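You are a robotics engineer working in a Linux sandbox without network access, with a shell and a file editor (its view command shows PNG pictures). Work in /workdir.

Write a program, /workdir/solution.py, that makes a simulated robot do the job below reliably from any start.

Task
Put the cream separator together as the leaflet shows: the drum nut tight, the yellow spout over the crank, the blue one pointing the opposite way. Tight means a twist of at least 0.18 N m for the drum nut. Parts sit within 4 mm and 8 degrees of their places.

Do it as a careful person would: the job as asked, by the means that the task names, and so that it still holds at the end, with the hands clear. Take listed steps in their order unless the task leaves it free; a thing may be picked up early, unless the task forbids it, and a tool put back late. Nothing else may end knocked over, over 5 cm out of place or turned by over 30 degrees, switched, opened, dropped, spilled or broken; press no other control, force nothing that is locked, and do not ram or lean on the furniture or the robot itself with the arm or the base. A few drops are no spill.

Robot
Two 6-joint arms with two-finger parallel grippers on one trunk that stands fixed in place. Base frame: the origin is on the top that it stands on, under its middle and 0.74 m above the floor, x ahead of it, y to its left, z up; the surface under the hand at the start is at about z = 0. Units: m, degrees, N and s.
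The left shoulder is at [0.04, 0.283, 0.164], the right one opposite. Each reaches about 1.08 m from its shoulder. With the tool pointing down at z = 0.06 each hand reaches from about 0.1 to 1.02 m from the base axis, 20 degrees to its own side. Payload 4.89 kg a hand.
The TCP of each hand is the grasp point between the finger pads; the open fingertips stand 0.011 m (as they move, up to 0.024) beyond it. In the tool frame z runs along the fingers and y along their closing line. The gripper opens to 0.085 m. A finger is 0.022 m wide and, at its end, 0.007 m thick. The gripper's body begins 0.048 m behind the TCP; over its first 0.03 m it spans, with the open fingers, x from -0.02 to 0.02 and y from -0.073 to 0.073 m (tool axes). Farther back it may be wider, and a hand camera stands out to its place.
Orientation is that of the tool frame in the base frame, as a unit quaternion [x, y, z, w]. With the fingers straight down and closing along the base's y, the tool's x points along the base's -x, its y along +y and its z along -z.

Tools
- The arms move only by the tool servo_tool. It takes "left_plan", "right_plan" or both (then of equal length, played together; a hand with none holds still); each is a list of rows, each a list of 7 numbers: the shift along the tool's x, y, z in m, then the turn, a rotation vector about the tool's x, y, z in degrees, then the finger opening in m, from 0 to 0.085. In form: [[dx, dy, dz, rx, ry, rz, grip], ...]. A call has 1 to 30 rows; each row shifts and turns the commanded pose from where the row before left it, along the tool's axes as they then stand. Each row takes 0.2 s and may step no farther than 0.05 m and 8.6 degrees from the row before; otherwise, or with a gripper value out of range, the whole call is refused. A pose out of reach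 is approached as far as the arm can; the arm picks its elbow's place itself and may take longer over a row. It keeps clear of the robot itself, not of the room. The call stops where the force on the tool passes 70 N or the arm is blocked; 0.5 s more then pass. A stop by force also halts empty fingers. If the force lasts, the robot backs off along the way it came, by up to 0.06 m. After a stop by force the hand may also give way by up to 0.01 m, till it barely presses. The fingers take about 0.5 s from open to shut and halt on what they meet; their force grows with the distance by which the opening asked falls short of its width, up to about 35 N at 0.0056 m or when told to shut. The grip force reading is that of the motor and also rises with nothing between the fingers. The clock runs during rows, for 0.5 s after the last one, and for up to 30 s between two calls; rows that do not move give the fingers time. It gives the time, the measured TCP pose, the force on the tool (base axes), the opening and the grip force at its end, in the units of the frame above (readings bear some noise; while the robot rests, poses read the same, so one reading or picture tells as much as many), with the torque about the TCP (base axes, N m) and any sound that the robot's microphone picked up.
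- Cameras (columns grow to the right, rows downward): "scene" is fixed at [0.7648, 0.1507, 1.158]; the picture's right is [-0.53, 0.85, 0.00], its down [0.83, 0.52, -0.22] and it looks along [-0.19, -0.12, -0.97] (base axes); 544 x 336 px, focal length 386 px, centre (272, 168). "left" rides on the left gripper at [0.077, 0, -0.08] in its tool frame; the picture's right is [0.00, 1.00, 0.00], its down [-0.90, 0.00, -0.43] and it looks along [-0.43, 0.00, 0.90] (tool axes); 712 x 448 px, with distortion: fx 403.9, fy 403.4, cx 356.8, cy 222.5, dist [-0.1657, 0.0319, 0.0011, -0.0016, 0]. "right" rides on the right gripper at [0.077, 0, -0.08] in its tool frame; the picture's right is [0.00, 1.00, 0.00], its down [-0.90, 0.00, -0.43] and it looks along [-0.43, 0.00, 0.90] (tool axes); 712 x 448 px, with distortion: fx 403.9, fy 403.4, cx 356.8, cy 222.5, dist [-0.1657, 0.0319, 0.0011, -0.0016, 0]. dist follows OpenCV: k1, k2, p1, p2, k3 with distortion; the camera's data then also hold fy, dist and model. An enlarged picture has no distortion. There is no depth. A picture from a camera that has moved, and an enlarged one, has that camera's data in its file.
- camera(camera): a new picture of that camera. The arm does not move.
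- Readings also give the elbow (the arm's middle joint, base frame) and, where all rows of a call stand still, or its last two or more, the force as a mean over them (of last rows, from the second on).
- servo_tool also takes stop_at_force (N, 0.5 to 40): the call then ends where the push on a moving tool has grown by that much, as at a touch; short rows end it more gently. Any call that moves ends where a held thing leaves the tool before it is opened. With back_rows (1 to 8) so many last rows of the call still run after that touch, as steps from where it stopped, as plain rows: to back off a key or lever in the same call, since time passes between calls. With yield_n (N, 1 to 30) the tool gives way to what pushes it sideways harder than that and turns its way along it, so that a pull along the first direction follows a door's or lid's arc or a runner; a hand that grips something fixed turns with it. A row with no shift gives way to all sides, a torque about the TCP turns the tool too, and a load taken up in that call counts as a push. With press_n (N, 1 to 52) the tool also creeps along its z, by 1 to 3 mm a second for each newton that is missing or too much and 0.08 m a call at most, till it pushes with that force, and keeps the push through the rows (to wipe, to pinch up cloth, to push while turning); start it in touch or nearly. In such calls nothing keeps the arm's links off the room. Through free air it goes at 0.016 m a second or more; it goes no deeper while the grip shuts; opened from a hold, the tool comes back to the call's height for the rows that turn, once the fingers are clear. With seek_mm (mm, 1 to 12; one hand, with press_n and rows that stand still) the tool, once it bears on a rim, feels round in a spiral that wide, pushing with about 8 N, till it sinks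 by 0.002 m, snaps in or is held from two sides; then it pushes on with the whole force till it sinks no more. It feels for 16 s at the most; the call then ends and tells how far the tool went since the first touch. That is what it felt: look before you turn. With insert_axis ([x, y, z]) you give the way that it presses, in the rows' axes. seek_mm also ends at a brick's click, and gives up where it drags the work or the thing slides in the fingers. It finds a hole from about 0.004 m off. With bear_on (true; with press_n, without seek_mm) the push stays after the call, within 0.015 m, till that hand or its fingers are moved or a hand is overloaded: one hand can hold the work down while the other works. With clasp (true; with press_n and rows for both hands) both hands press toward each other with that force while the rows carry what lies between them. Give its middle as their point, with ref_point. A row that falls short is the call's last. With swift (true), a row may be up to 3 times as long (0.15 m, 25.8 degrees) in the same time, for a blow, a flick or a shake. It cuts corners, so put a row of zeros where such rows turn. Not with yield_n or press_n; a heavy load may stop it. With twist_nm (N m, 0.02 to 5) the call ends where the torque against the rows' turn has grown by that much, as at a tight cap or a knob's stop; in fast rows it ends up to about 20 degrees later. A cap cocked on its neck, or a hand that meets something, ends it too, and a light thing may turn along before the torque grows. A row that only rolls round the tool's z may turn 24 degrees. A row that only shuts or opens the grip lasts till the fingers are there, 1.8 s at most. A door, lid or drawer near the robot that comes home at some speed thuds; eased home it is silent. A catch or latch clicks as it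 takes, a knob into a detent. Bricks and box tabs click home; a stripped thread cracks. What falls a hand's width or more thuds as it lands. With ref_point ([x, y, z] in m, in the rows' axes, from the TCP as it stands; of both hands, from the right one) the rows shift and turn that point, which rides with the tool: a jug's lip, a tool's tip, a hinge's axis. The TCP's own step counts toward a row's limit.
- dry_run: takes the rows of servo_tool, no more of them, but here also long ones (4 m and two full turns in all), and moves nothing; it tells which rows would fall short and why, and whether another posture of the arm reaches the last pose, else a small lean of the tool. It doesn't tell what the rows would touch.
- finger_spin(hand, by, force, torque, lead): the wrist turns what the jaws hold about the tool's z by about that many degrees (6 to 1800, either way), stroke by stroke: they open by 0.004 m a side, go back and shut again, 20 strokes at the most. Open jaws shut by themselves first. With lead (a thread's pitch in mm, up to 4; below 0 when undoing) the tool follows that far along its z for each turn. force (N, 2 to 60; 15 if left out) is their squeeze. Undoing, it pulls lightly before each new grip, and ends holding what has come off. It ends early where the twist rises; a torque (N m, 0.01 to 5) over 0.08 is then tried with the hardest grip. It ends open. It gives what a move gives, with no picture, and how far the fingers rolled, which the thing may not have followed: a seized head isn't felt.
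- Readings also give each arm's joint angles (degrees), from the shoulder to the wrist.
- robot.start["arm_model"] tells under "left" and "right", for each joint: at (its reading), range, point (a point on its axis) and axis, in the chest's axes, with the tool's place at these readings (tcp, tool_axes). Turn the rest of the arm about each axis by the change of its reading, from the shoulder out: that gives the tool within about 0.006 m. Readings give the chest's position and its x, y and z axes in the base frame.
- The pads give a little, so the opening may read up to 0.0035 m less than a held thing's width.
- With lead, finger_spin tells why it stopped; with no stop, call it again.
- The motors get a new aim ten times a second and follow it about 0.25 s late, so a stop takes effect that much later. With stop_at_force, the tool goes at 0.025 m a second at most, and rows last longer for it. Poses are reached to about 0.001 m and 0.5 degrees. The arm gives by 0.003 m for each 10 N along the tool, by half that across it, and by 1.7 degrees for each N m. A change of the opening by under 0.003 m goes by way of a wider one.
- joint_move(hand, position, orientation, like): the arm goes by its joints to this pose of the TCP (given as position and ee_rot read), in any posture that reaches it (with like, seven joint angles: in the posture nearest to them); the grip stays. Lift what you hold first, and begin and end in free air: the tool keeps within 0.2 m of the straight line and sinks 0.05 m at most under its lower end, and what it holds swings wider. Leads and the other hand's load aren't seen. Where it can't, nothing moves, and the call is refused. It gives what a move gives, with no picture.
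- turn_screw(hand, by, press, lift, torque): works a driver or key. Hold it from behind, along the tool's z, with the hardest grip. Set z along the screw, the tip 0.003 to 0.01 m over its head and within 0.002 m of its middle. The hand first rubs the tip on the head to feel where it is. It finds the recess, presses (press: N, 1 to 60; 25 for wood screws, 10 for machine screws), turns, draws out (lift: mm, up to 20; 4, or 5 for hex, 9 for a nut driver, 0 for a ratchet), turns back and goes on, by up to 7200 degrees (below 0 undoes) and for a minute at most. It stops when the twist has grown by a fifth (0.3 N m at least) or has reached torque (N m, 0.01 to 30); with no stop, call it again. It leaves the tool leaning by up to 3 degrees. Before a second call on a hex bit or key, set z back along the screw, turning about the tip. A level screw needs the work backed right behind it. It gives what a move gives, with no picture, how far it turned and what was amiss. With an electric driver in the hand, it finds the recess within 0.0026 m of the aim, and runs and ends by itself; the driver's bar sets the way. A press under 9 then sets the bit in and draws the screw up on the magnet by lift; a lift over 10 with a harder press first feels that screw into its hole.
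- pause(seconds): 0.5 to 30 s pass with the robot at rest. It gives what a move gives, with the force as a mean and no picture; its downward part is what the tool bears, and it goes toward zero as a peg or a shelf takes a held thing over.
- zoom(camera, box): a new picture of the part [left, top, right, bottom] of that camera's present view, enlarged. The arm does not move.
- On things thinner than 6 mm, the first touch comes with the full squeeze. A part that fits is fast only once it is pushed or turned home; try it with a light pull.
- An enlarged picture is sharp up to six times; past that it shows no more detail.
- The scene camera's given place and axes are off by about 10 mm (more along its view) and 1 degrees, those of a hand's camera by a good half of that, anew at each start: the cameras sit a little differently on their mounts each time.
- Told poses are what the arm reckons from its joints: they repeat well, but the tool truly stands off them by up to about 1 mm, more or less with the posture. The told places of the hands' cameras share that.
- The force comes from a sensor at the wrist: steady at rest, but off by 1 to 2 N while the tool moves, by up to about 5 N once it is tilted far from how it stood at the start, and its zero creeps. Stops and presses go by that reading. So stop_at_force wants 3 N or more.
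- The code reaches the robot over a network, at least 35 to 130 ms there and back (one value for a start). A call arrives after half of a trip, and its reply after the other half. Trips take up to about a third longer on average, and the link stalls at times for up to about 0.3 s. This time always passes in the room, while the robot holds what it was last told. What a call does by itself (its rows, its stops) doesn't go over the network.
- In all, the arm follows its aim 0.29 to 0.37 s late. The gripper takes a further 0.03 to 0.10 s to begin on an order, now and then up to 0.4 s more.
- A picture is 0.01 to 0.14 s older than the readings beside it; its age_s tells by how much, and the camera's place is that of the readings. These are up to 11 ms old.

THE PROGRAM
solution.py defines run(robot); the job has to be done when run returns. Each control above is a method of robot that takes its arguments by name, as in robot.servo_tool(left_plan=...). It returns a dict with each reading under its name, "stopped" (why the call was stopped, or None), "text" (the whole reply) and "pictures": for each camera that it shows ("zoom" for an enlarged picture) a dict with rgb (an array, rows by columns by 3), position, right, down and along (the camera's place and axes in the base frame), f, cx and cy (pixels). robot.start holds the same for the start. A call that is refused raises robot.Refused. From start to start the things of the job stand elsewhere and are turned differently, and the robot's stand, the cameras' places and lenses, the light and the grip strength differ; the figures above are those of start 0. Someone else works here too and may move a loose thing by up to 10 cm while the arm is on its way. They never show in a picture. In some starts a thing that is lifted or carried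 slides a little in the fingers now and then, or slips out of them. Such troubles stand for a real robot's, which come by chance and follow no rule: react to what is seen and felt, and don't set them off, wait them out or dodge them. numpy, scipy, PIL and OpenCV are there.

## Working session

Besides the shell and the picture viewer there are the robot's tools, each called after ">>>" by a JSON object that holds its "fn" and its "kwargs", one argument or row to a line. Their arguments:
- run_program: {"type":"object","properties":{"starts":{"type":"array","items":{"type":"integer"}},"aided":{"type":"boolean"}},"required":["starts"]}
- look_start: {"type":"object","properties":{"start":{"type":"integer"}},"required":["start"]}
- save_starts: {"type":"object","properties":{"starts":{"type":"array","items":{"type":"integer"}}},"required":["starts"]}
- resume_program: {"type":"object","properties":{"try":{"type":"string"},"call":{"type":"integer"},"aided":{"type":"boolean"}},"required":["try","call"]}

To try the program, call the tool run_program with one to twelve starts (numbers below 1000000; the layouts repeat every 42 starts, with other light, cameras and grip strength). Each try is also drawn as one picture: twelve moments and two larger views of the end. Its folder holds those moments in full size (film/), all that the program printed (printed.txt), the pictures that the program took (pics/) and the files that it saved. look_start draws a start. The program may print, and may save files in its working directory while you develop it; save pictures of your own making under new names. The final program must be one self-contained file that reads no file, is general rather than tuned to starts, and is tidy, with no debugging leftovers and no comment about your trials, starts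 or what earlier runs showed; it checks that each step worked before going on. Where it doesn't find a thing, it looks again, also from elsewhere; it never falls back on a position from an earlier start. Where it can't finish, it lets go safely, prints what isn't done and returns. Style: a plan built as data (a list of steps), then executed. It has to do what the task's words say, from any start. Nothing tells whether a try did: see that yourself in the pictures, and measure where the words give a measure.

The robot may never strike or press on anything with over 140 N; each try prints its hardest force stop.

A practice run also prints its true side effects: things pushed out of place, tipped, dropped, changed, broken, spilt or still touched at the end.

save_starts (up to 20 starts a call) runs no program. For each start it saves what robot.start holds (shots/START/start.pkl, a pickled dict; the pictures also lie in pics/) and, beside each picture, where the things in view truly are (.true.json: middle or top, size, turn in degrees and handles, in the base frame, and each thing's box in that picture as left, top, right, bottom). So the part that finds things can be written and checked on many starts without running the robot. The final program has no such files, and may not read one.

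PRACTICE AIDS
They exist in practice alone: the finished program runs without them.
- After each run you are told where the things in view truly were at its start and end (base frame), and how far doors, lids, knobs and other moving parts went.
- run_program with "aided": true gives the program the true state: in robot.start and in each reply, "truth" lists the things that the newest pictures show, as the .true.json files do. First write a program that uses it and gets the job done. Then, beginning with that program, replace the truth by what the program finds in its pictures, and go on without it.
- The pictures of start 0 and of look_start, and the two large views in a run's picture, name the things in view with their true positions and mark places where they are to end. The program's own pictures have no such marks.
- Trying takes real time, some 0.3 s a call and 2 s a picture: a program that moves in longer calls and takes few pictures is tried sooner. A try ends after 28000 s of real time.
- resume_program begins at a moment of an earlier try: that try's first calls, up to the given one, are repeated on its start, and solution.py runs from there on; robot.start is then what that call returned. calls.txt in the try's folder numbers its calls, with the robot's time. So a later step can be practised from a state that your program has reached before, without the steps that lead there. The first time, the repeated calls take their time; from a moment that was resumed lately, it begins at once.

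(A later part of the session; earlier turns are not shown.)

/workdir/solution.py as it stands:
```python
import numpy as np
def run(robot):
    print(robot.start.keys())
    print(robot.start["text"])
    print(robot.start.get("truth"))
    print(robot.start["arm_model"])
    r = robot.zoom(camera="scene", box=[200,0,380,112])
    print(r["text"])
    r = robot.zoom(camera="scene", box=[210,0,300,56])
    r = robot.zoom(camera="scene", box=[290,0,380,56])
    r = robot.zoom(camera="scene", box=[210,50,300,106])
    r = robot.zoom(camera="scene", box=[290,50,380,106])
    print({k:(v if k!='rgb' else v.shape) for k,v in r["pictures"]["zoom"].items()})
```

View /workdir/pics/sc0.png

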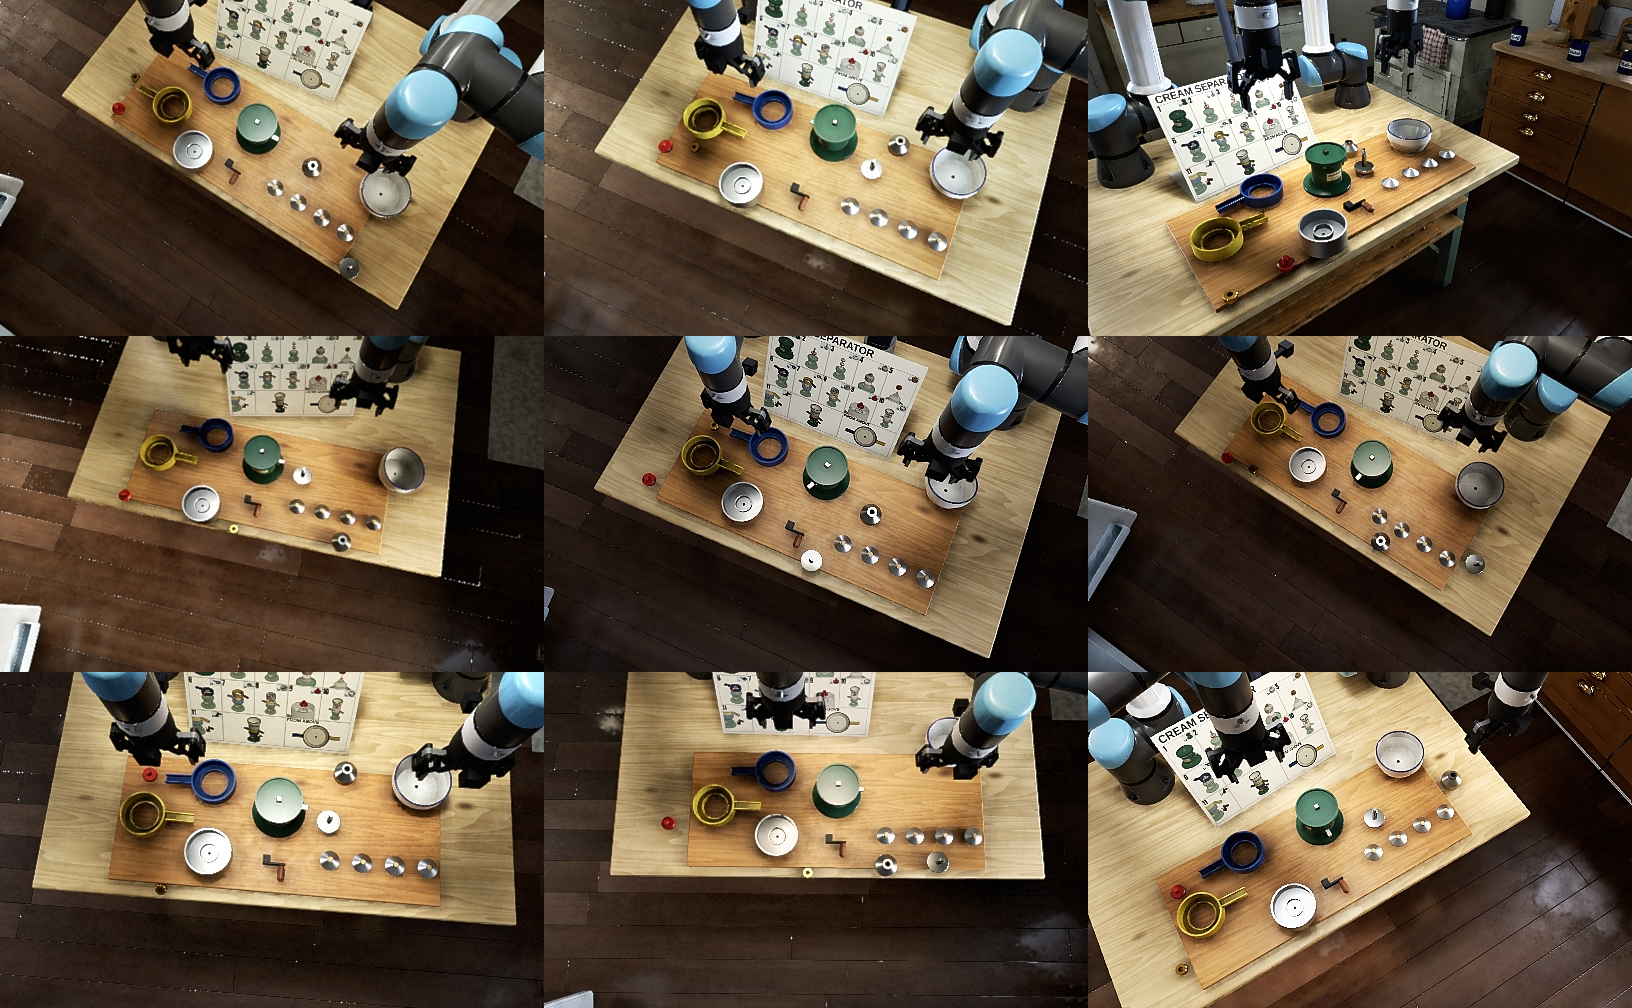

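View /workdir/pics/sc1.png

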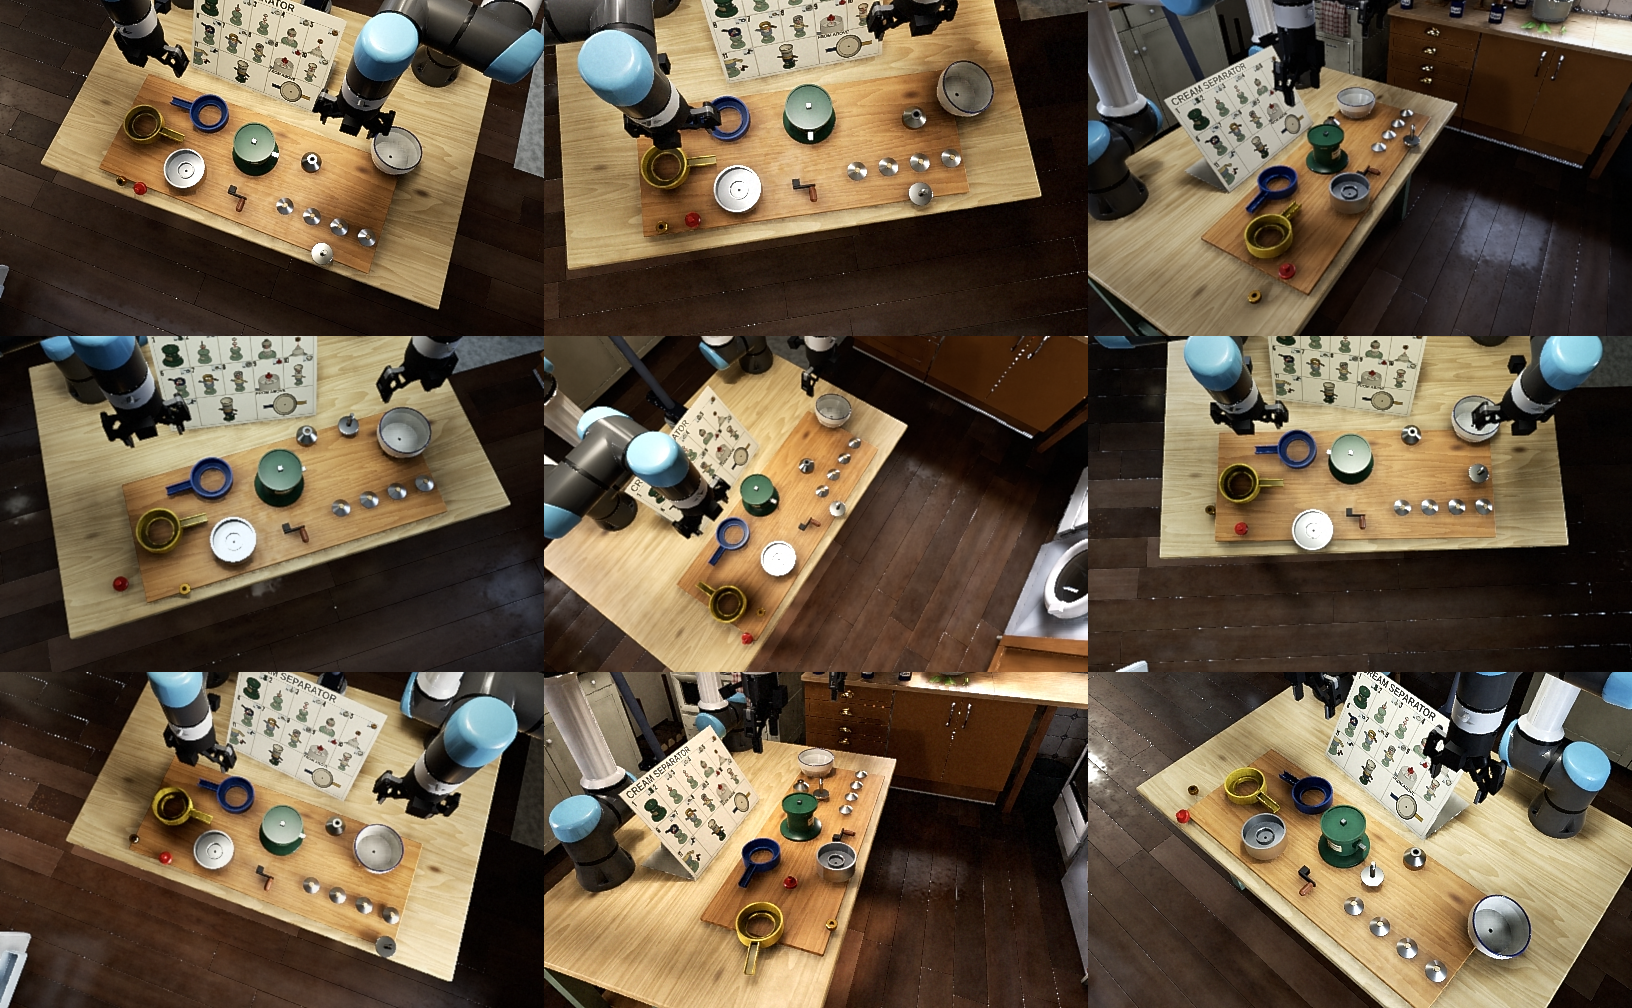

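```bash
cd /workdir; cat > tab.py <<'EOF'
import json,glob,pickle,sys,numpy as np
def truth(i):
    th={}
    for c in ['scene','left','right']:
        for t in json.load(open(f'shots/{i}/pics/000_{c}.true.json'))['things']:
            k=t['name']
            if k=='cone disc': k+=' %.2f'%t['centre'][1]
            th[k]=t
    return th
if __name__=='__main__':
  short={'separator stand':'st','drum base':'base','drum hood':'hood','skim milk spout':'blue','cream spout':'yel','float chamber':'ch','milk float':'fl','separator milk bowl':'bowl','separator crank':'crank','drum nut':'nut','separator board':'board','cream separator leaflet':'leaf'}
  for i in list(range(20))+[42,43,44]:
    th=truth(i)
    print(i,' '.join(f"{s}({th[k]['centre'][0]:.2f},{th[k]['centre'][1]:.2f},z{th[k]['foot_top_z'][0]*1000:.0f},{th[k]['yaw']:.0f})" for k,s in short.items() if k in th))
  sz={}
  for i in range(20):
    for k,t in truth(i).items(): sz.setdefault(t['name'],set()).add((tuple(t['size']),t['tilt']))
  print(sz)
  for i in range(20):
    s=pickle.load(open(f'shots/{i}/start.pkl','rb'))
    print(i,s['left_position'],s['right_position'],s['chest position'],s['pictures']['scene']['position'],s['pictures']['left']['f'],s['pictures']['left']['rgb'].shape, s['pictures']['left'].get('dist'))
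EOF
python3 tab.py
```

```text
0 st(0.49,-0.06,z14,89) base(0.69,0.37,z0,-64) hood(0.50,0.13,z14,92) blue(0.43,-0.26,z14,-91) yel(0.57,-0.35,z14,-88) ch(0.65,-0.18,z14,-96) fl(0.66,-0.46,z14,0) bowl(0.46,0.35,z14,-68) crank(0.64,-0.06,z14,89) nut(0.55,-0.48,z0,-4) board(0.54,-0.06,z0,89) leaf(0.21,-0.14,z0,98)
1 st(0.43,-0.03,z14,-90) base(0.48,0.10,z14,156) hood(0.38,0.14,z14,-26) blue(0.42,-0.26,z14,-90) yel(0.52,-0.35,z14,90) ch(0.66,-0.20,z14,10) fl(0.63,-0.46,z14,-72) bowl(0.41,0.31,z14,180) crank(0.63,-0.06,z14,90) nut(0.60,-0.38,z14,63) board(0.52,-0.05,z0,90) leaf(0.21,-0.14,z0,91)
2 st(0.48,0.01,z14,91) base(0.50,0.13,z14,89) hood(0.39,0.16,z14,-44) blue(0.42,-0.19,z14,-89) yel(0.53,-0.29,z14,91) ch(0.67,-0.12,z14,-5) fl(0.68,-0.23,z14,33) bowl(0.47,0.34,z14,165) crank(0.63,0.01,z14,91) nut(0.69,-0.36,z14,24) board(0.52,0.01,z0,91) leaf(0.21,-0.11,z0,95)
3 st(0.54,0.05,z14,89) base(0.56,0.18,z14,102) hood(0.74,0.34,z14,-68) blue(0.47,-0.15,z14,-91) yel(0.57,-0.25,z14,89) ch(0.72,-0.10,z14,-14) fl(0.73,-0.35,z14,66) bowl(0.48,0.47,z-12,119) crank(0.68,0.05,z14,89) nut(0.76,0.01,z0,-22) board(0.58,0.05,z0,89) leaf(0.24,0.08,z0,102)
4 st(0.48,0.02,z14,-23) base(0.72,0.07,z14,-175) hood(0.54,0.17,z14,-86) blue(0.46,-0.20,z14,-90) yel(0.56,-0.30,z14,90) ch(0.65,-0.16,z14,90) fl(0.68,-0.46,z0,-55) bowl(0.38,0.35,z-5,85) crank(0.67,-0.00,z14,90) nut(0.46,-0.35,z14,-162) board(0.56,-0.00,z0,90) leaf(0.26,-0.04,z0,89)
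5 st(0.48,0.08,z14,-9) base(0.56,0.50,z0,92) hood(0.66,0.23,z14,2) blue(0.42,-0.15,z14,-90) yel(0.52,-0.25,z14,90) ch(0.58,-0.09,z14,-84) fl(0.70,-0.34,z-5,132) bowl(0.36,0.39,z14,-168) crank(0.63,0.05,z14,90) nut(0.68,-0.24,z14,174) board(0.52,0.05,z0,90) leaf(0.20,0.04,z0,98)
6 st(0.48,-0.05,z14,90) base(0.50,0.08,z14,146) hood(0.37,0.12,z14,3) blue(0.42,-0.25,z14,-90) yel(0.52,-0.35,z14,90) ch(0.61,-0.21,z14,90) fl(0.41,-0.39,z14,-44) bowl(0.39,0.30,z14,-4) crank(0.63,-0.05,z14,90) nut(0.70,-0.32,z-2,104) board(0.52,-0.05,z0,90)
7 st(0.49,-0.02,z14,90) base(0.68,0.25,z14,-160) hood(0.69,0.11,z14,-178) blue(0.43,-0.23,z14,-90) yel(0.53,-0.33,z14,90) ch(0.62,-0.18,z14,90) fl(0.57,-0.49,z0,-56) bowl(0.35,0.29,z-9,-72) crank(0.64,-0.03,z14,90) nut(0.71,-0.10,z0,-170) board(0.53,-0.02,z0,90) leaf(0.21,-0.14,z0,89)
8 st(0.44,-0.05,z14,-2) base(0.51,0.09,z14,57) hood(0.52,0.35,z0,-179) blue(0.42,-0.30,z14,-90) yel(0.52,-0.40,z14,90) ch(0.63,-0.22,z14,-76) fl(0.43,-0.47,z14,-70) bowl(0.39,0.25,z14,172) crank(0.63,-0.10,z14,90) nut(0.61,-0.54,z0,-111) board(0.52,-0.10,z0,90) leaf(0.18,-0.11,z0,96)
9 st(0.53,-0.01,z14,89) base(0.74,0.26,z14,150) hood(0.50,0.15,z14,-155) blue(0.47,-0.21,z14,-91) yel(0.56,-0.31,z14,89) ch(0.65,-0.17,z14,89) fl(0.74,-0.28,z-4,155) bowl(0.40,0.36,z-10,105) crank(0.68,-0.01,z14,89) nut(0.74,-0.34,z-3,109) board(0.57,-0.01,z0,89) leaf(0.24,-0.09,z0,87)
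10 st(0.48,-0.06,z14,-5) base(0.72,0.19,z14,31) hood(0.53,0.21,z14,109) blue(0.46,-0.29,z14,-91) yel(0.56,-0.39,z14,89) ch(0.64,-0.25,z14,89) fl(0.70,-0.38,z14,168) bowl(0.48,0.34,z-5,92) crank(0.67,-0.09,z14,89) nut(0.70,-0.45,z14,-46) board(0.56,-0.09,z0,89) leaf(0.25,-0.05,z0,93)
11 st(0.48,0.01,z14,92) base(0.67,0.23,z14,-42) hood(0.39,0.17,z14,92) blue(0.43,-0.19,z14,-88) yel(0.53,-0.29,z14,92) ch(0.63,-0.10,z14,-83) fl(0.62,-0.37,z14,-95) bowl(0.41,0.32,z14,4) crank(0.62,0.02,z14,92) nut(0.60,-0.45,z0,-35) board(0.52,0.01,z0,92) leaf(0.21,-0.03,z0,90)
12 st(0.54,0.01,z14,90) base(0.43,0.25,z14,108) hood(0.42,0.12,z14,-87) blue(0.47,-0.19,z14,-90) yel(0.58,-0.29,z14,90) ch(0.66,-0.15,z14,90) fl(0.67,-0.45,z0,-56) bowl(0.51,0.37,z14,-92) crank(0.68,0.01,z14,90) nut(0.74,-0.30,z14,87) board(0.57,0.01,z0,90)
13 st(0.47,-0.09,z14,6) base(0.73,0.03,z14,15) hood(0.54,0.11,z14,-135) blue(0.48,-0.29,z14,-89) yel(0.57,-0.45,z14,-179) ch(0.66,-0.24,z14,91) fl(0.72,-0.50,z-3,-100) bowl(0.49,0.35,z-7,-73) crank(0.68,-0.08,z14,91) nut(0.71,-0.41,z14,18) board(0.57,-0.08,z0,91)
14 st(0.50,-0.04,z14,-106) base(0.55,0.34,z14,-73) hood(0.43,0.15,z14,-178) blue(0.47,-0.23,z14,-91) yel(0.56,-0.33,z14,89) ch(0.71,-0.15,z14,166) fl(0.69,-0.36,z14,134) bowl(0.40,0.34,z-9,-168) crank(0.68,-0.03,z14,89) nut(0.63,-0.45,z0,146) board(0.57,-0.03,z0,89) leaf(0.23,-0.04,z0,81)
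15 st(0.53,0.01,z14,89) base(0.74,0.39,z14,-63) hood(0.46,0.16,z14,-144) blue(0.47,-0.19,z14,-91) yel(0.57,-0.29,z14,89) ch(0.66,-0.15,z14,89) fl(0.72,-0.28,z14,141) bowl(0.49,0.29,z14,-5) crank(0.68,0.01,z14,89) nut(0.70,-0.40,z14,-177) board(0.57,0.01,z0,89) leaf(0.24,-0.04,z0,83)
16 st(0.54,-0.08,z14,89) base(0.55,0.10,z14,174) hood(0.47,0.13,z14,82) blue(0.48,-0.28,z14,-91) yel(0.58,-0.51,z14,-77) ch(0.69,-0.22,z14,84) fl(0.59,-0.32,z14,127) bowl(0.48,0.28,z14,-163) crank(0.68,-0.08,z14,89) nut(0.74,-0.41,z14,90) board(0.58,-0.08,z0,89) leaf(0.23,-0.16,z0,89)
17 st(0.53,0.05,z14,90) base(0.56,0.17,z14,-88) hood(0.45,0.21,z14,90) blue(0.47,-0.15,z14,-90) yel(0.57,-0.25,z14,90) ch(0.66,-0.11,z14,90) fl(0.75,-0.35,z-2,-174) bowl(0.48,0.47,z-12,-153) crank(0.68,0.05,z14,90) nut(0.67,-0.41,z0,105) board(0.57,0.05,z0,90) leaf(0.25,-0.01,z0,82)
18 st(0.54,-0.06,z14,90) base(0.73,0.07,z14,96) hood(0.42,0.01,z14,-84) blue(0.48,-0.27,z14,-90) yel(0.58,-0.36,z14,90) ch(0.67,-0.22,z14,90) fl(0.69,-0.49,z-4,-14) bowl(0.45,0.30,z14,-170) crank(0.69,-0.06,z14,90) nut(0.76,-0.19,z0,48) board(0.58,-0.06,z0,90) leaf(0.27,-0.06,z0,88)
19 st(0.48,-0.01,z14,99) base(0.50,0.13,z14,89) hood(0.41,0.13,z14,89) blue(0.42,-0.24,z14,-91) yel(0.59,-0.31,z14,95) ch(0.65,-0.14,z14,88) fl(0.54,-0.17,z14,-79) bowl(0.40,0.28,z14,13) crank(0.64,-0.04,z14,89) nut(0.70,-0.45,z-4,-58) board(0.53,-0.04,z0,89) leaf(0.20,-0.13,z0,96)
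42 st(0.49,-0.06,z14,89) base(0.69,0.37,z0,-64) hood(0.50,0.13,z14,92) blue(0.43,-0.26,z14,-91) yel(0.57,-0.35,z14,-88) ch(0.65,-0.18,z14,-96) fl(0.66,-0.46,z14,0) bowl(0.46,0.35,z14,-68) crank(0.64,-0.06,z14,89) nut(0.55,-0.48,z0,-4) board(0.54,-0.06,z0,89) leaf(0.21,-0.14,z0,98)
43 st(0.43,-0.03,z14,-90) base(0.48,0.10,z14,156) hood(0.38,0.14,z14,-26) blue(0.42,-0.26,z14,-90) yel(0.52,-0.35,z14,90) ch(0.66,-0.20,z14,10) fl(0.63,-0.46,z14,-72) bowl(0.41,0.31,z14,180) crank(0.63,-0.06,z14,90) nut(0.60,-0.38,z14,63) board(0.52,-0.05,z0,90) leaf(0.21,-0.14,z0,91)
44 st(0.48,0.01,z14,91) base(0.50,0.13,z14,89) hood(0.39,0.16,z14,-44) blue(0.42,-0.19,z14,-89) yel(0.53,-0.29,z14,91) ch(0.67,-0.12,z14,-5) fl(0.68,-0.23,z14,33) bowl(0.47,0.34,z14,165) crank(0.63,0.01,z14,91) nut(0.69,-0.36,z14,24) board(0.52,0.01,z0,91) leaf(0.21,-0.11,z0,95)
{'separator stand': {((0.139, 0.136, 0.113), 0)}, 'drum base': {((0.058, 0.058, 0.081), 0)}, 'cone disc': {((0.048, 0.048, 0.018), 0)}, 'drum hood': {((0.058, 0.058, 0.044), 0)}, 'skim milk spout': {((0.182, 0.112, 0.038), 0)}, 'cream spout': {((0.182, 0.112, 0.038), 0)}, 'float chamber': {((0.112, 0.112, 0.056), 0)}, 'milk float': {((0.038, 0.038, 0.028), 0), ((0.038, 0.038, 0.028), 34), ((0.038, 0.038, 0.028), 33), ((0.038, 0.038, 0.028), 39), ((0.038, 0.038, 0.028), 32)}, 'separator milk bowl': {((0.14, 0.14, 0.064), 14), ((0.14, 0.14, 0.064), 13), ((0.14, 0.14, 0.064), 16), ((0.14, 0.14, 0.064), 0), ((0.14, 0.14, 0.064), 12), ((0.14, 0.14, 0.064), 15)}, 'separator crank': {((0.057, 0.019, 0.062), 90)}, 'drum nut': {((0.028, 0.028, 0.014), 42), ((0.028, 0.028, 0.014), 34), ((0.028, 0.028, 0.014), 0), ((0.028, 0.028, 0.014), 40)}, 'separator board': {((0.82, 0.33, 0.038), 0)}, 'cream separator leaflet': {((0.42, 0.193, 0.265), 0)}}
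0 [0.5171, 0.2166, 0.4175] [0.5177, -0.2154, 0.3828] [0.0, 0.0, 0.164] [0.7648 0.1507 1.158 ] 403.9 (448, 712, 3) [-0.1657  0.0319  0.0011 -0.0016  0.    ]
1 [0.513, 0.2271, 0.3648] [0.504, -0.2457, 0.3187] [0.0, -0.0, 0.164] [0.9216 0.1332 1.1155] 403.9 (448, 712, 3) [-0.1657  0.0319  0.0011 -0.0016  0.    ]
2 [0.5066, 0.2398, 0.3127] [0.5393, -0.1549, 0.3396] [-0.0001, -0.0001, 0.1639] [ 1.2337 -0.4658  0.6827] 403.9 (448, 712, 3) [-0.1657  0.0319  0.0011 -0.0016  0.    ]
3 [0.4864, 0.2799, 0.3639] [0.465, -0.0941, 0.3916] [0.0001, 0.0001, 0.1641] [0.9724 0.1858 1.1498] 403.9 (448, 712, 3) [-0.1657  0.0319  0.0011 -0.0016  0.    ]
4 [0.507, 0.2405, 0.391] [0.5344, -0.1716, 0.322] [0.0, -0.0001, 0.1639] [0.8636 0.1421 1.1644] 403.9 (448, 712, 3) [-0.1657  0.0319  0.0011 -0.0016  0.    ]
5 [0.3892, 0.2713, 0.3539] [0.5385, -0.1558, 0.34] [0.0001, -0.0001, 0.164] [0.7714 0.2533 1.1476] 403.9 (448, 712, 3) [-0.1657  0.0319  0.0011 -0.0016  0.    ]
6 [0.5055, 0.2431, 0.3902] [0.5056, -0.244, 0.3896] [0.0, 0.0001, 0.1642] [ 0.8053 -0.0226  1.1321] 403.9 (448, 712, 3) [-0.1657  0.0319  0.0011 -0.0016  0.    ]
7 [0.529, 0.1874, 0.3523] [0.4548, -0.1368, 0.4009] [-0.0, 0.0, 0.164] [ 0.8263 -0.0754  1.2045] 403.9 (448, 712, 3) [-0.1657  0.0319  0.0011 -0.0016  0.    ]
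8 [0.5945, 0.3202, 0.3404] [0.4501, -0.1513, 0.4181] [0.0002, -0.0, 0.1642] [ 0.9146 -0.1926  1.0972] 403.9 (448, 712, 3) [-0.1657  0.0319  0.0011 -0.0016  0.    ]
9 [0.5253, 0.1974, 0.3931] [0.515, -0.2234, 0.3627] [-0.0001, -0.0002, 0.1641] [0.859  0.1658 1.1464] 403.9 (448, 712, 3) [-0.1657  0.0319  0.0011 -0.0016  0.    ]
10 [0.4571, 0.1275, 0.3877] [0.5787, -0.2881, 0.376] [-0.0001, -0.0, 0.164] [ 0.8239 -0.0964  1.1499] 403.9 (448, 712, 3) [-0.1657  0.0319  0.0011 -0.0016  0.    ]
11 [0.4987, 0.2569, 0.3599] [0.5414, -0.1474, 0.3529] [-0.0002, 0.0001, 0.1639] [ 0.9997 -0.7027  0.7487] 403.9 (448, 712, 3) [-0.1657  0.0319  0.0011 -0.0016  0.    ]
12 [0.5436, 0.271, 0.3595] [0.5107, -0.231, 0.393] [0.0, -0.0, 0.164] [ 0.9354 -0.1375  1.1009] 403.9 (448, 712, 3) [-0.1657  0.0319  0.0011 -0.0016  0.    ]
13 [0.5205, 0.2098, 0.3698] [0.5391, -0.2758, 0.4094] [-0.0001, 0.0, 0.164] [ 0.8659 -0.3415  1.1305] 403.9 (448, 712, 3) [-0.1657  0.0319  0.0011 -0.0016  0.    ]
14 [0.5336, 0.2778, 0.4014] [0.509, -0.2355, 0.3756] [0.0001, -0.0001, 0.164] [ 0.8234 -0.0341  1.1884] 403.9 (448, 712, 3) [-0.1657  0.0319  0.0011 -0.0016  0.    ]
15 [0.5043, 0.2456, 0.4075] [0.533, -0.1769, 0.3651] [-0.0, 0.0, 0.1639] [0.8511 0.0866 1.0981] 403.9 (448, 712, 3) [-0.1657  0.0319  0.0011 -0.0016  0.    ]
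16 [0.5584, 0.264, 0.335] [0.5159, -0.2196, 0.3893] [-0.0001, 0.0001, 0.1641] [ 0.8608 -0.928   0.7753] 403.9 (448, 712, 3) [-0.1657  0.0319  0.0011 -0.0016  0.    ]
17 [0.4818, 0.2875, 0.3954] [0.4669, -0.0851, 0.3634] [0.0001, -0.0001, 0.1639] [1.017  0.5096 1.0148] 403.9 (448, 712, 3) [-0.1657  0.0319  0.0011 -0.0016  0.    ]
18 [0.546, 0.1289, 0.324] [0.5095, -0.2353, 0.3797] [0.0, 0.0001, 0.1641] [ 0.9114 -0.0237  1.154 ] 403.9 (448, 712, 3) [-0.1657  0.0319  0.0011 -0.0016  0.    ]
19 [0.5589, 0.2926, 0.4118] [0.5293, -0.1862, 0.3497] [0.0001, 0.0001, 0.164] [ 0.8495 -0.2613  1.1102] 403.9 (448, 712, 3) [-0.1657  0.0319  0.0011 -0.0016  0.    ]
```

```bash
mkdir -p /workdir/dev; cd /workdir; cat > dev/lib0.py <<'EOF'
import numpy as np, cv2, pickle, time
from scipy.spatial.transform import Rotation as Rot

def rz(d): return Rot.from_euler('z', d, degrees=True).as_matrix()
DOWN = np.diag([-1., 1., -1.])
def down(yaw=0.): return rz(yaw) @ DOWN
CAM_P = np.array([0.077, 0, -0.08])
_a = np.array([-0.431, 0, 0.9024]); _r = np.array([0, 1., 0]); _d = np.cross(_a, _r)
CAM_R = np.stack([_r, _d, _a], 1)

def look_pose(target, eye, up=None):
    a = np.array(target, float) - eye; a /= np.linalg.norm(a)
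    if up is None: up = np.array([0, 0, 1.])
    # picture 'down' ~ toward up (camera is mounted upside down)
    d = up - a * (up @ a); d /= np.linalg.norm(d)
    r = np.cross(d, a)
    R = np.stack([r, d, a], 1) @ CAM_R.T
    return eye - R @ CAM_P, R

class Bot:
    def __init__(s, robot):
        s.r = robot; s.last = robot.start; s.grip = {'left': .085, 'right': .085}
        s.cmd = {h: s.pose(h) for h in ('left', 'right')}
        s.truth = {}
        s.note(robot.start)
    def note(s, r):
        if 'left_position' in r: s.last = r
        for t in r.get('truth', []) or []:
            s.truth[t['name']] = t
        return r
    def pose(s, h):
        return np.array(s.last[h + '_position'], float), Rot.from_quat(s.last[h + '_ee_rot']).as_matrix()
    def rows(s, h, p, R, step=0.045, turn=8., grip=None):
        p0, R0 = s.pose(h)
        g = s.grip[h] if grip is None else grip
        rv = Rot.from_matrix(R0.T @ R).as_rotvec()
        n = max(1, int(np.ceil(np.linalg.norm(p - p0) / step)), int(np.ceil(np.degrees(np.linalg.norm(rv)) / turn)))
        out = []; Rc = R0
        for i in range(n):
            out.append([*(Rc.T @ (p - p0) / n), *np.degrees(rv / n), g])
            Rc = Rc @ Rot.from_rotvec(rv / n).as_matrix()
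        return [[float(x) for x in r] for r in out]
    def go(s, h, p, R, step=0.045, grip=None, turn=8., **kw):
        if grip is not None: s.grip[h] = grip
        rows = s.rows(h, np.array(p, float), R, step, turn)
        for i in range(0, len(rows), 30):
            r = s.note(s.r.servo_tool(**{h + '_plan': rows[i:i + 30]}, **kw))
            if r['stopped']: print('STOP', r['stopped']); break
        return r
    def fingers(s, h, g):
        s.grip[h] = g
        return s.note(s.r.servo_tool(**{h + '_plan': [[0, 0, 0, 0, 0, 0, g]]}))
    def show(s, h, tag=''):
        L = s.last
        print(tag, 't', L['time_s'], 'p', L[h + '_position'], 'F', L[h + '_contact_force'], 'T', L[h + '_wrist_torque'], 'gap', L[h + '_finger_gap'], L[h + '_grasp_force'], 'stop', L['stopped'])
EOF
cat > dev/e1.py <<'EOF'
def run(robot):
    b = Bot(robot)
    T = b.truth
    # move, see what a reply holds
    p, R = b.pose('left')
    r = b.go('left', p + [0, 0.02, -0.02], down())
    print(r['text']); print(r.keys(), r['pictures'].keys())
    print(repr(r['left_position']), repr(r['left_ee_rot']))
    print({k: v for k, v in r['pictures']['left'].items() if k != 'rgb'} if 'left' in r['pictures'] else None)
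    def view(h, c, az, el, dist, half):
        c = np.array(c)
        eye = c + dist * np.array([np.cos(np.radians(el)) * np.cos(np.radians(az)), np.cos(np.radians(el)) * np.sin(np.radians(az)), np.sin(np.radians(el))])
        p, R = look_pose(c, eye)
        r = b.go(h, p, R)
        print(h, c, az, el, 'err', np.round(b.pose(h)[0] - p, 4), p)
        w = max(60, half / dist * 404)
        r = robot.zoom(camera=h, box=[int(356 - w), int(223 - w * .63), int(356 + w), int(223 + w * .63)])
        print({k: v for k, v in r['pictures']['zoom'].items() if k != 'rgb'}, r['pictures']['zoom']['rgb'].shape)
    discs = [t for t in robot.start['truth'] if t['name'] == 'cone disc']
    view('left', T['drum hood']['centre'], 180, 65, .26, .06)
    view('left', T['drum base']['centre'], 180, 65, .26, .08)
    view('left', discs[1]['centre'], 180, 65, .26, .06)
    view('left', T['separator milk bowl']['centre'], 180, 65, .3, .14)
    view('right', T['separator stand']['centre'], 180, 65, .32, .14)
    view('right', T['separator crank']['centre'], 180, 65, .3, .06)
    view('right', T['float chamber']['centre'], 180, 65, .3, .11)
    view('right', T['cream spout']['centre'], 180, 65, .3, .13)
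    view('right', T['skim milk spout']['centre'], 180, 65, .3, .13)
    view('right', T['milk float']['centre'], 180, 65, .26, .04)
    view('right', T['drum nut']['centre'], 180, 65, .26, .04)
EOF
cat dev/lib0.py dev/e1.py > solution.py
```

```text
(no output)
```

>>> {"fn": "run_program", "kwargs": {
  "starts": [0],
  "aided": true
}}

```text
start 0: the program ran to its end; ended at 24 s after 23 calls; force stops 0; side effects: none; picture: runs/004_start0/film.png
truly, at the start (base frame, m): separator stand middle [0.495, -0.058, 0.071], turned 89.0 degrees; drum base middle [0.695, 0.372, 0.041], turned -64.0 degrees; cone disc middle [0.612, 0.075, 0.028], turned 89.0 degrees; cone disc middle [0.612, 0.155, 0.028], turned 89.0 degrees; cone disc middle [0.613, 0.235, 0.028], turned 89.0 degrees; cone disc middle [0.614, 0.315, 0.028], turned 89.0 degrees; drum hood middle [0.503, 0.134, 0.036], turned 92.0 degrees; skim milk spout middle [0.433, -0.263, 0.033], turned -91.0 degrees; cream spout middle [0.568, -0.354, 0.033], turned -88.0 degrees; float chamber middle [0.649, -0.182, 0.042], turned -96.0 degrees; milk float middle [0.659, -0.461, 0.028], turned 0.0 degrees; separator milk bowl middle [0.462, 0.346, 0.046], turned -68.0 degrees; separator crank middle [0.641, -0.062, 0.023], turned 89.0 degrees; drum nut middle [0.547, -0.485, 0.007], turned -4.0 degrees; separator board middle [0.535, -0.059, 0.019], turned 89.0 degrees; cream separator leaflet middle [0.215, -0.138, 0.133], turned 98.0 degrees
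truly, at the end (base frame, m): separator stand middle [0.495, -0.058, 0.071], turned 89.0 degrees; drum base middle [0.695, 0.372, 0.041], turned -64.0 degrees; cone disc middle [0.612, 0.075, 0.028], turned 89.0 degrees; cone disc middle [0.612, 0.155, 0.028], turned 89.0 degrees; cone disc middle [0.613, 0.235, 0.028], turned 89.0 degrees; cone disc middle [0.614, 0.315, 0.028], turned 89.0 degrees; drum hood middle [0.503, 0.134, 0.036], turned 92.0 degrees; skim milk spout middle [0.433, -0.263, 0.033], turned -91.0 degrees; cream spout middle [0.568, -0.354, 0.033], turned -88.0 degrees; float chamber middle [0.649, -0.182, 0.042], turned -96.0 degrees; milk float middle [0.659, -0.461, 0.028], turned 0.0 degrees; separator milk bowl middle [0.462, 0.346, 0.046], turned -68.0 degrees; separator crank middle [0.641, -0.062, 0.023], turned 89.0 degrees; drum nut middle [0.547, -0.485, 0.007], turned -4.0 degrees
ight [ 0.495 -0.058  0.071] 180 65 err [-0.0007  0.0007  0.0003] [ 0.43602237 -0.058       0.28030635]
{'position': array([ 0.3585, -0.0581,  0.3614]), 'right': array([-7.0e-04,  1.0e+00,  3.6e-03]), 'down': array([ 9.046e-01, -9.000e-04,  4.263e-01]), 'along': array([ 0.4263,  0.0035, -0.9046]), 'f': 774.1, 'cx': 357.7, 'cy': 224.8, 'age_s': 0.091} (449, 712, 3)
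right [ 0.641 -0.062  0.023] 180 65 err [ 0.0007 -0.0003 -0.0004] [ 0.59047473 -0.062       0.2141802 ]
{'position': array([ 0.5148, -0.0627,  0.2956]), 'right': array([-1.5e-03,  1.0e+00,  6.0e-04]), 'down': array([0.9078, 0.001 , 0.4194]), 'along': array([ 0.4194,  0.0012, -0.9078]), 'f': 1768.5, 'cx': 361.4, 'cy': 224.6, 'age_s': 0.109} (449, 712, 3)
right [ 0.649 -0.182  0.042] 180 65 err [-0.0001 -0.0004 -0.0001] [ 0.59847473 -0.182       0.2331802 ]
{'position': array([ 0.5216, -0.1827,  0.3137]), 'right': array([-1.8e-03,  1.0e+00,  7.0e-04]), 'down': array([0.9041, 0.0013, 0.4273]), 'along': array([ 0.4273,  0.0015, -0.9041]), 'f': 936.7, 'cx': 358.5, 'cy': 224.7, 'age_s': 0.083} (449, 712, 3)
right [ 0.568 -0.354  0.033] 180 65 err [-0.0006  0.0004  0.    ] [ 0.51747473 -0.354       0.2241802 ]
{'position': array([ 0.4403, -0.3543,  0.3052]), 'right': array([-0.003 ,  1.    ,  0.0014]), 'down': array([0.9053, 0.0022, 0.4246]), 'along': array([ 0.4246,  0.0026, -0.9053]), 'f': 781.5, 'cx': 357.7, 'cy': 224.8, 'age_s': 0.092} (449, 712, 3)
right [ 0.433 -0.263  0.033] 180 65 err [ 0.0001 -0.0003  0.0003] [ 0.38247473 -0.263       0.2241802 ]
{'position': array([ 0.3059, -0.2638,  0.3056]), 'right': array([-3.e-03,  1.e+00, -5.e-04]), 'down': array([0.9052, 0.0029, 0.4249]), 'along': array([ 4.249e-01,  8.000e-04, -9.052e-01]), 'f': 781.5, 'cx': 357.7, 'cy': 224.8, 'age_s': 0.11} (449, 712, 3)
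right [ 0.659 -0.461  0.028] 180 65 err [ 0.     -0.0007 -0.0012] [ 0.62537946 -0.461       0.18292788]
{'position': array([ 0.5493, -0.4617,  0.2636]), 'right': array([ 2.5e-03,  1.0e+00, -8.0e-04]), 'down': array([ 0.9091, -0.002 ,  0.4165]), 'along': array([ 0.4165, -0.0018, -0.9091]), 'f': 2279.7, 'cx': 363.2, 'cy': 224.4, 'age_s': 0.082} (449, 712, 3)
right [ 0.547 -0.485  0.007] 180 65 err [-0.0006  0.     -0.0007] [ 0.51337946 -0.485       0.16192788]
{'position': array([ 0.4362, -0.4854,  0.2424]), 'right': array([0.0011, 1.    , 0.0023]), 'down': array([ 0.9051, -0.0019,  0.4253]), 'along': array([ 0.4253,  0.0015, -0.9051]), 'f': 2279.7, 'cx': 363.2, 'cy': 224.4, 'age_s': 0.09} (449, 712, 3)
```

```bash
cd /workdir; head -c 2600 runs/004_start0/printed.txt; ls runs/004_start0/pics | tr '\n' ' '; cat > dev/mont.py <<'EOF'
import sys,cv2,numpy as np
def mont(files,cols,out,scale=1.0):
    im=[cv2.imread(f) if isinstance(f,str) else f for f in files]
    h,w=im[0].shape[:2]; w=int(w*scale);h=int(h*scale)
    im=[cv2.resize(i,(w,h),interpolation=cv2.INTER_AREA) for i in im]
    while len(im)%cols: im.append(np.zeros_like(im[0]))
    cv2.imwrite(out,np.vstack([np.hstack(im[i:i+cols]) for i in range(0,len(im),cols)]))
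if __name__=='__main__':
    mont(sys.argv[4:],int(sys.argv[2]),sys.argv[1],float(sys.argv[3]))
EOF
f=(runs/004_start0/pics/*zoom.png); python3 dev/mont.py pics/a.png 2 1 ${f[@]:0:6}; python3 dev/mont.py pics/b.png 2 1 ${f[@]:6}
```

```text
time_s: 1.0
left_position: [0.5166, 0.237, 0.3974]
left_ee_rot: [0.001, 1.0, -0.001, -0.001]
left_contact_force: [0.0, 0.0, 0.2]
left_wrist_torque: [0.02, -0.02, 0.02]
left_finger_gap: 0.0852
left_grasp_force: 0.0
left_joint angles: [6.0, -2.1, 0.0, 84.6, 82.5, 89.9, 5.9]
left_elbow: [0.0438, 0.415, 0.589]
right_position: [0.5177, -0.2156, 0.3827]
right_ee_rot: [0.0, 1.0, 0.0, 0.001]
right_contact_force: [0.2, 0.4, 0.3]
right_wrist_torque: [-0.05, 0.03, 0.0]
right_finger_gap: 0.0852
right_grasp_force: 0.0
right_joint angles: [8.5, -1.0, 0.0, 85.8, 84.8, 90.0, 8.5]
right_elbow: [0.052, -0.414, 0.5889]
left joints allow a turn about the tool's z of: [180.0, -170.0]
chest position: [0.0, 0.0, 0.164]
chest axes: [[1.0, 0.0, 0.0], [0.0, 1.0, 0.0], [0.0, 0.0, 1.0]]
dict_keys(['stopped', 'text', 'time_s', 'left_position', 'left_ee_rot', 'left_contact_force', 'left_wrist_torque', 'left_finger_gap', 'left_grasp_force', 'left_joint angles', 'left_elbow', 'right_position', 'right_ee_rot', 'right_contact_force', 'right_wrist_torque', 'right_finger_gap', 'right_grasp_force', 'right_joint angles', 'right_elbow', "left joints allow a turn about the tool's z of", 'chest position', 'chest axes', 'truth', 'pictures']) dict_keys([])
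[0.5166, 0.237, 0.3974] [0.001, 1.0, -0.001, -0.001]
None
left [0.503 0.134 0.036] 180 65 err [ 0.0011  0.     -0.0004] [0.46937946 0.134      0.19092788]
{'position': array([0.3929, 0.1339, 0.2715]), 'right': array([0.0013, 1.    , 0.0068]), 'down': array([ 0.9048, -0.004 ,  0.4257]), 'along': array([ 0.4257,  0.0056, -0.9048]), 'f': 1518.5, 'cx': 360.6, 'cy': 224.6, 'age_s': 0.103} (449, 712, 3)
left [0.695 0.372 0.041] 180 65 err [-0.0011  0.0014 -0.0019] [0.66137946 0.372      0.19592788]
{'position': array([0.5832, 0.3739, 0.2753]), 'right': array([-0.006 ,  0.9999, -0.0083]), 'down': array([0.907 , 0.0089, 0.4213]), 'along': array([ 0.4213, -0.005 , -0.9069]), 'f': 1127.1, 'cx': 359.1, 'cy': 224.6, 'age_s': 0.089} (449, 712, 3)
left [0.612 0.155 0.028] 180 65 err [-0.0006 -0.0001  0.0001] [0.57837946 0.155      0.18292788]
{'position': array([0.5006, 0.1551, 0.2638]), 'right': array([-0.0019,  1.    ,  0.0018]), 'down': array([0.9061, 0.001 , 0.4232]), 'along': array([ 0.4232,  0.0024, -0.9061]), 'f': 1518.5, 'cx': 360.6, 'cy': 224.6, 'age_s': 0.107} (449, 712, 3)
left [0.462 0.346 0.046] 180 65 err [ 0.0001  0.0004 -0.0005] [0.41147473 0.346      0.2371802 ]
{'position': array([0.3341, 0.3469, 0.3178]), 'right': array([-0.002,  1.   , -0.001]), 'down': array([0.9054, 0.0022, 0.4245]), 'along': array([ 4.245e-01, -1.000e-04, -9.054e-01]),000_left.json 000_left.png 000_right.json 000_right.png 000_scene.json 000_scene.png 003_zoom.json 003_zoom.png 006_zoom.json 006_zoom.png 008_zoom.json 008_zoom.png 010_zoom.json 010_zoom.png 013_zoom.json 013_zoom.png 015_zoom.json 015_zoom.png 017_zoom.json 017_zoom.png 020_zoom.json 020_zoom.png 022_zoom.json 022_zoom.png 024_zoom.json 024_zoom.png 027_zoom.json 027_zoom.png 
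```

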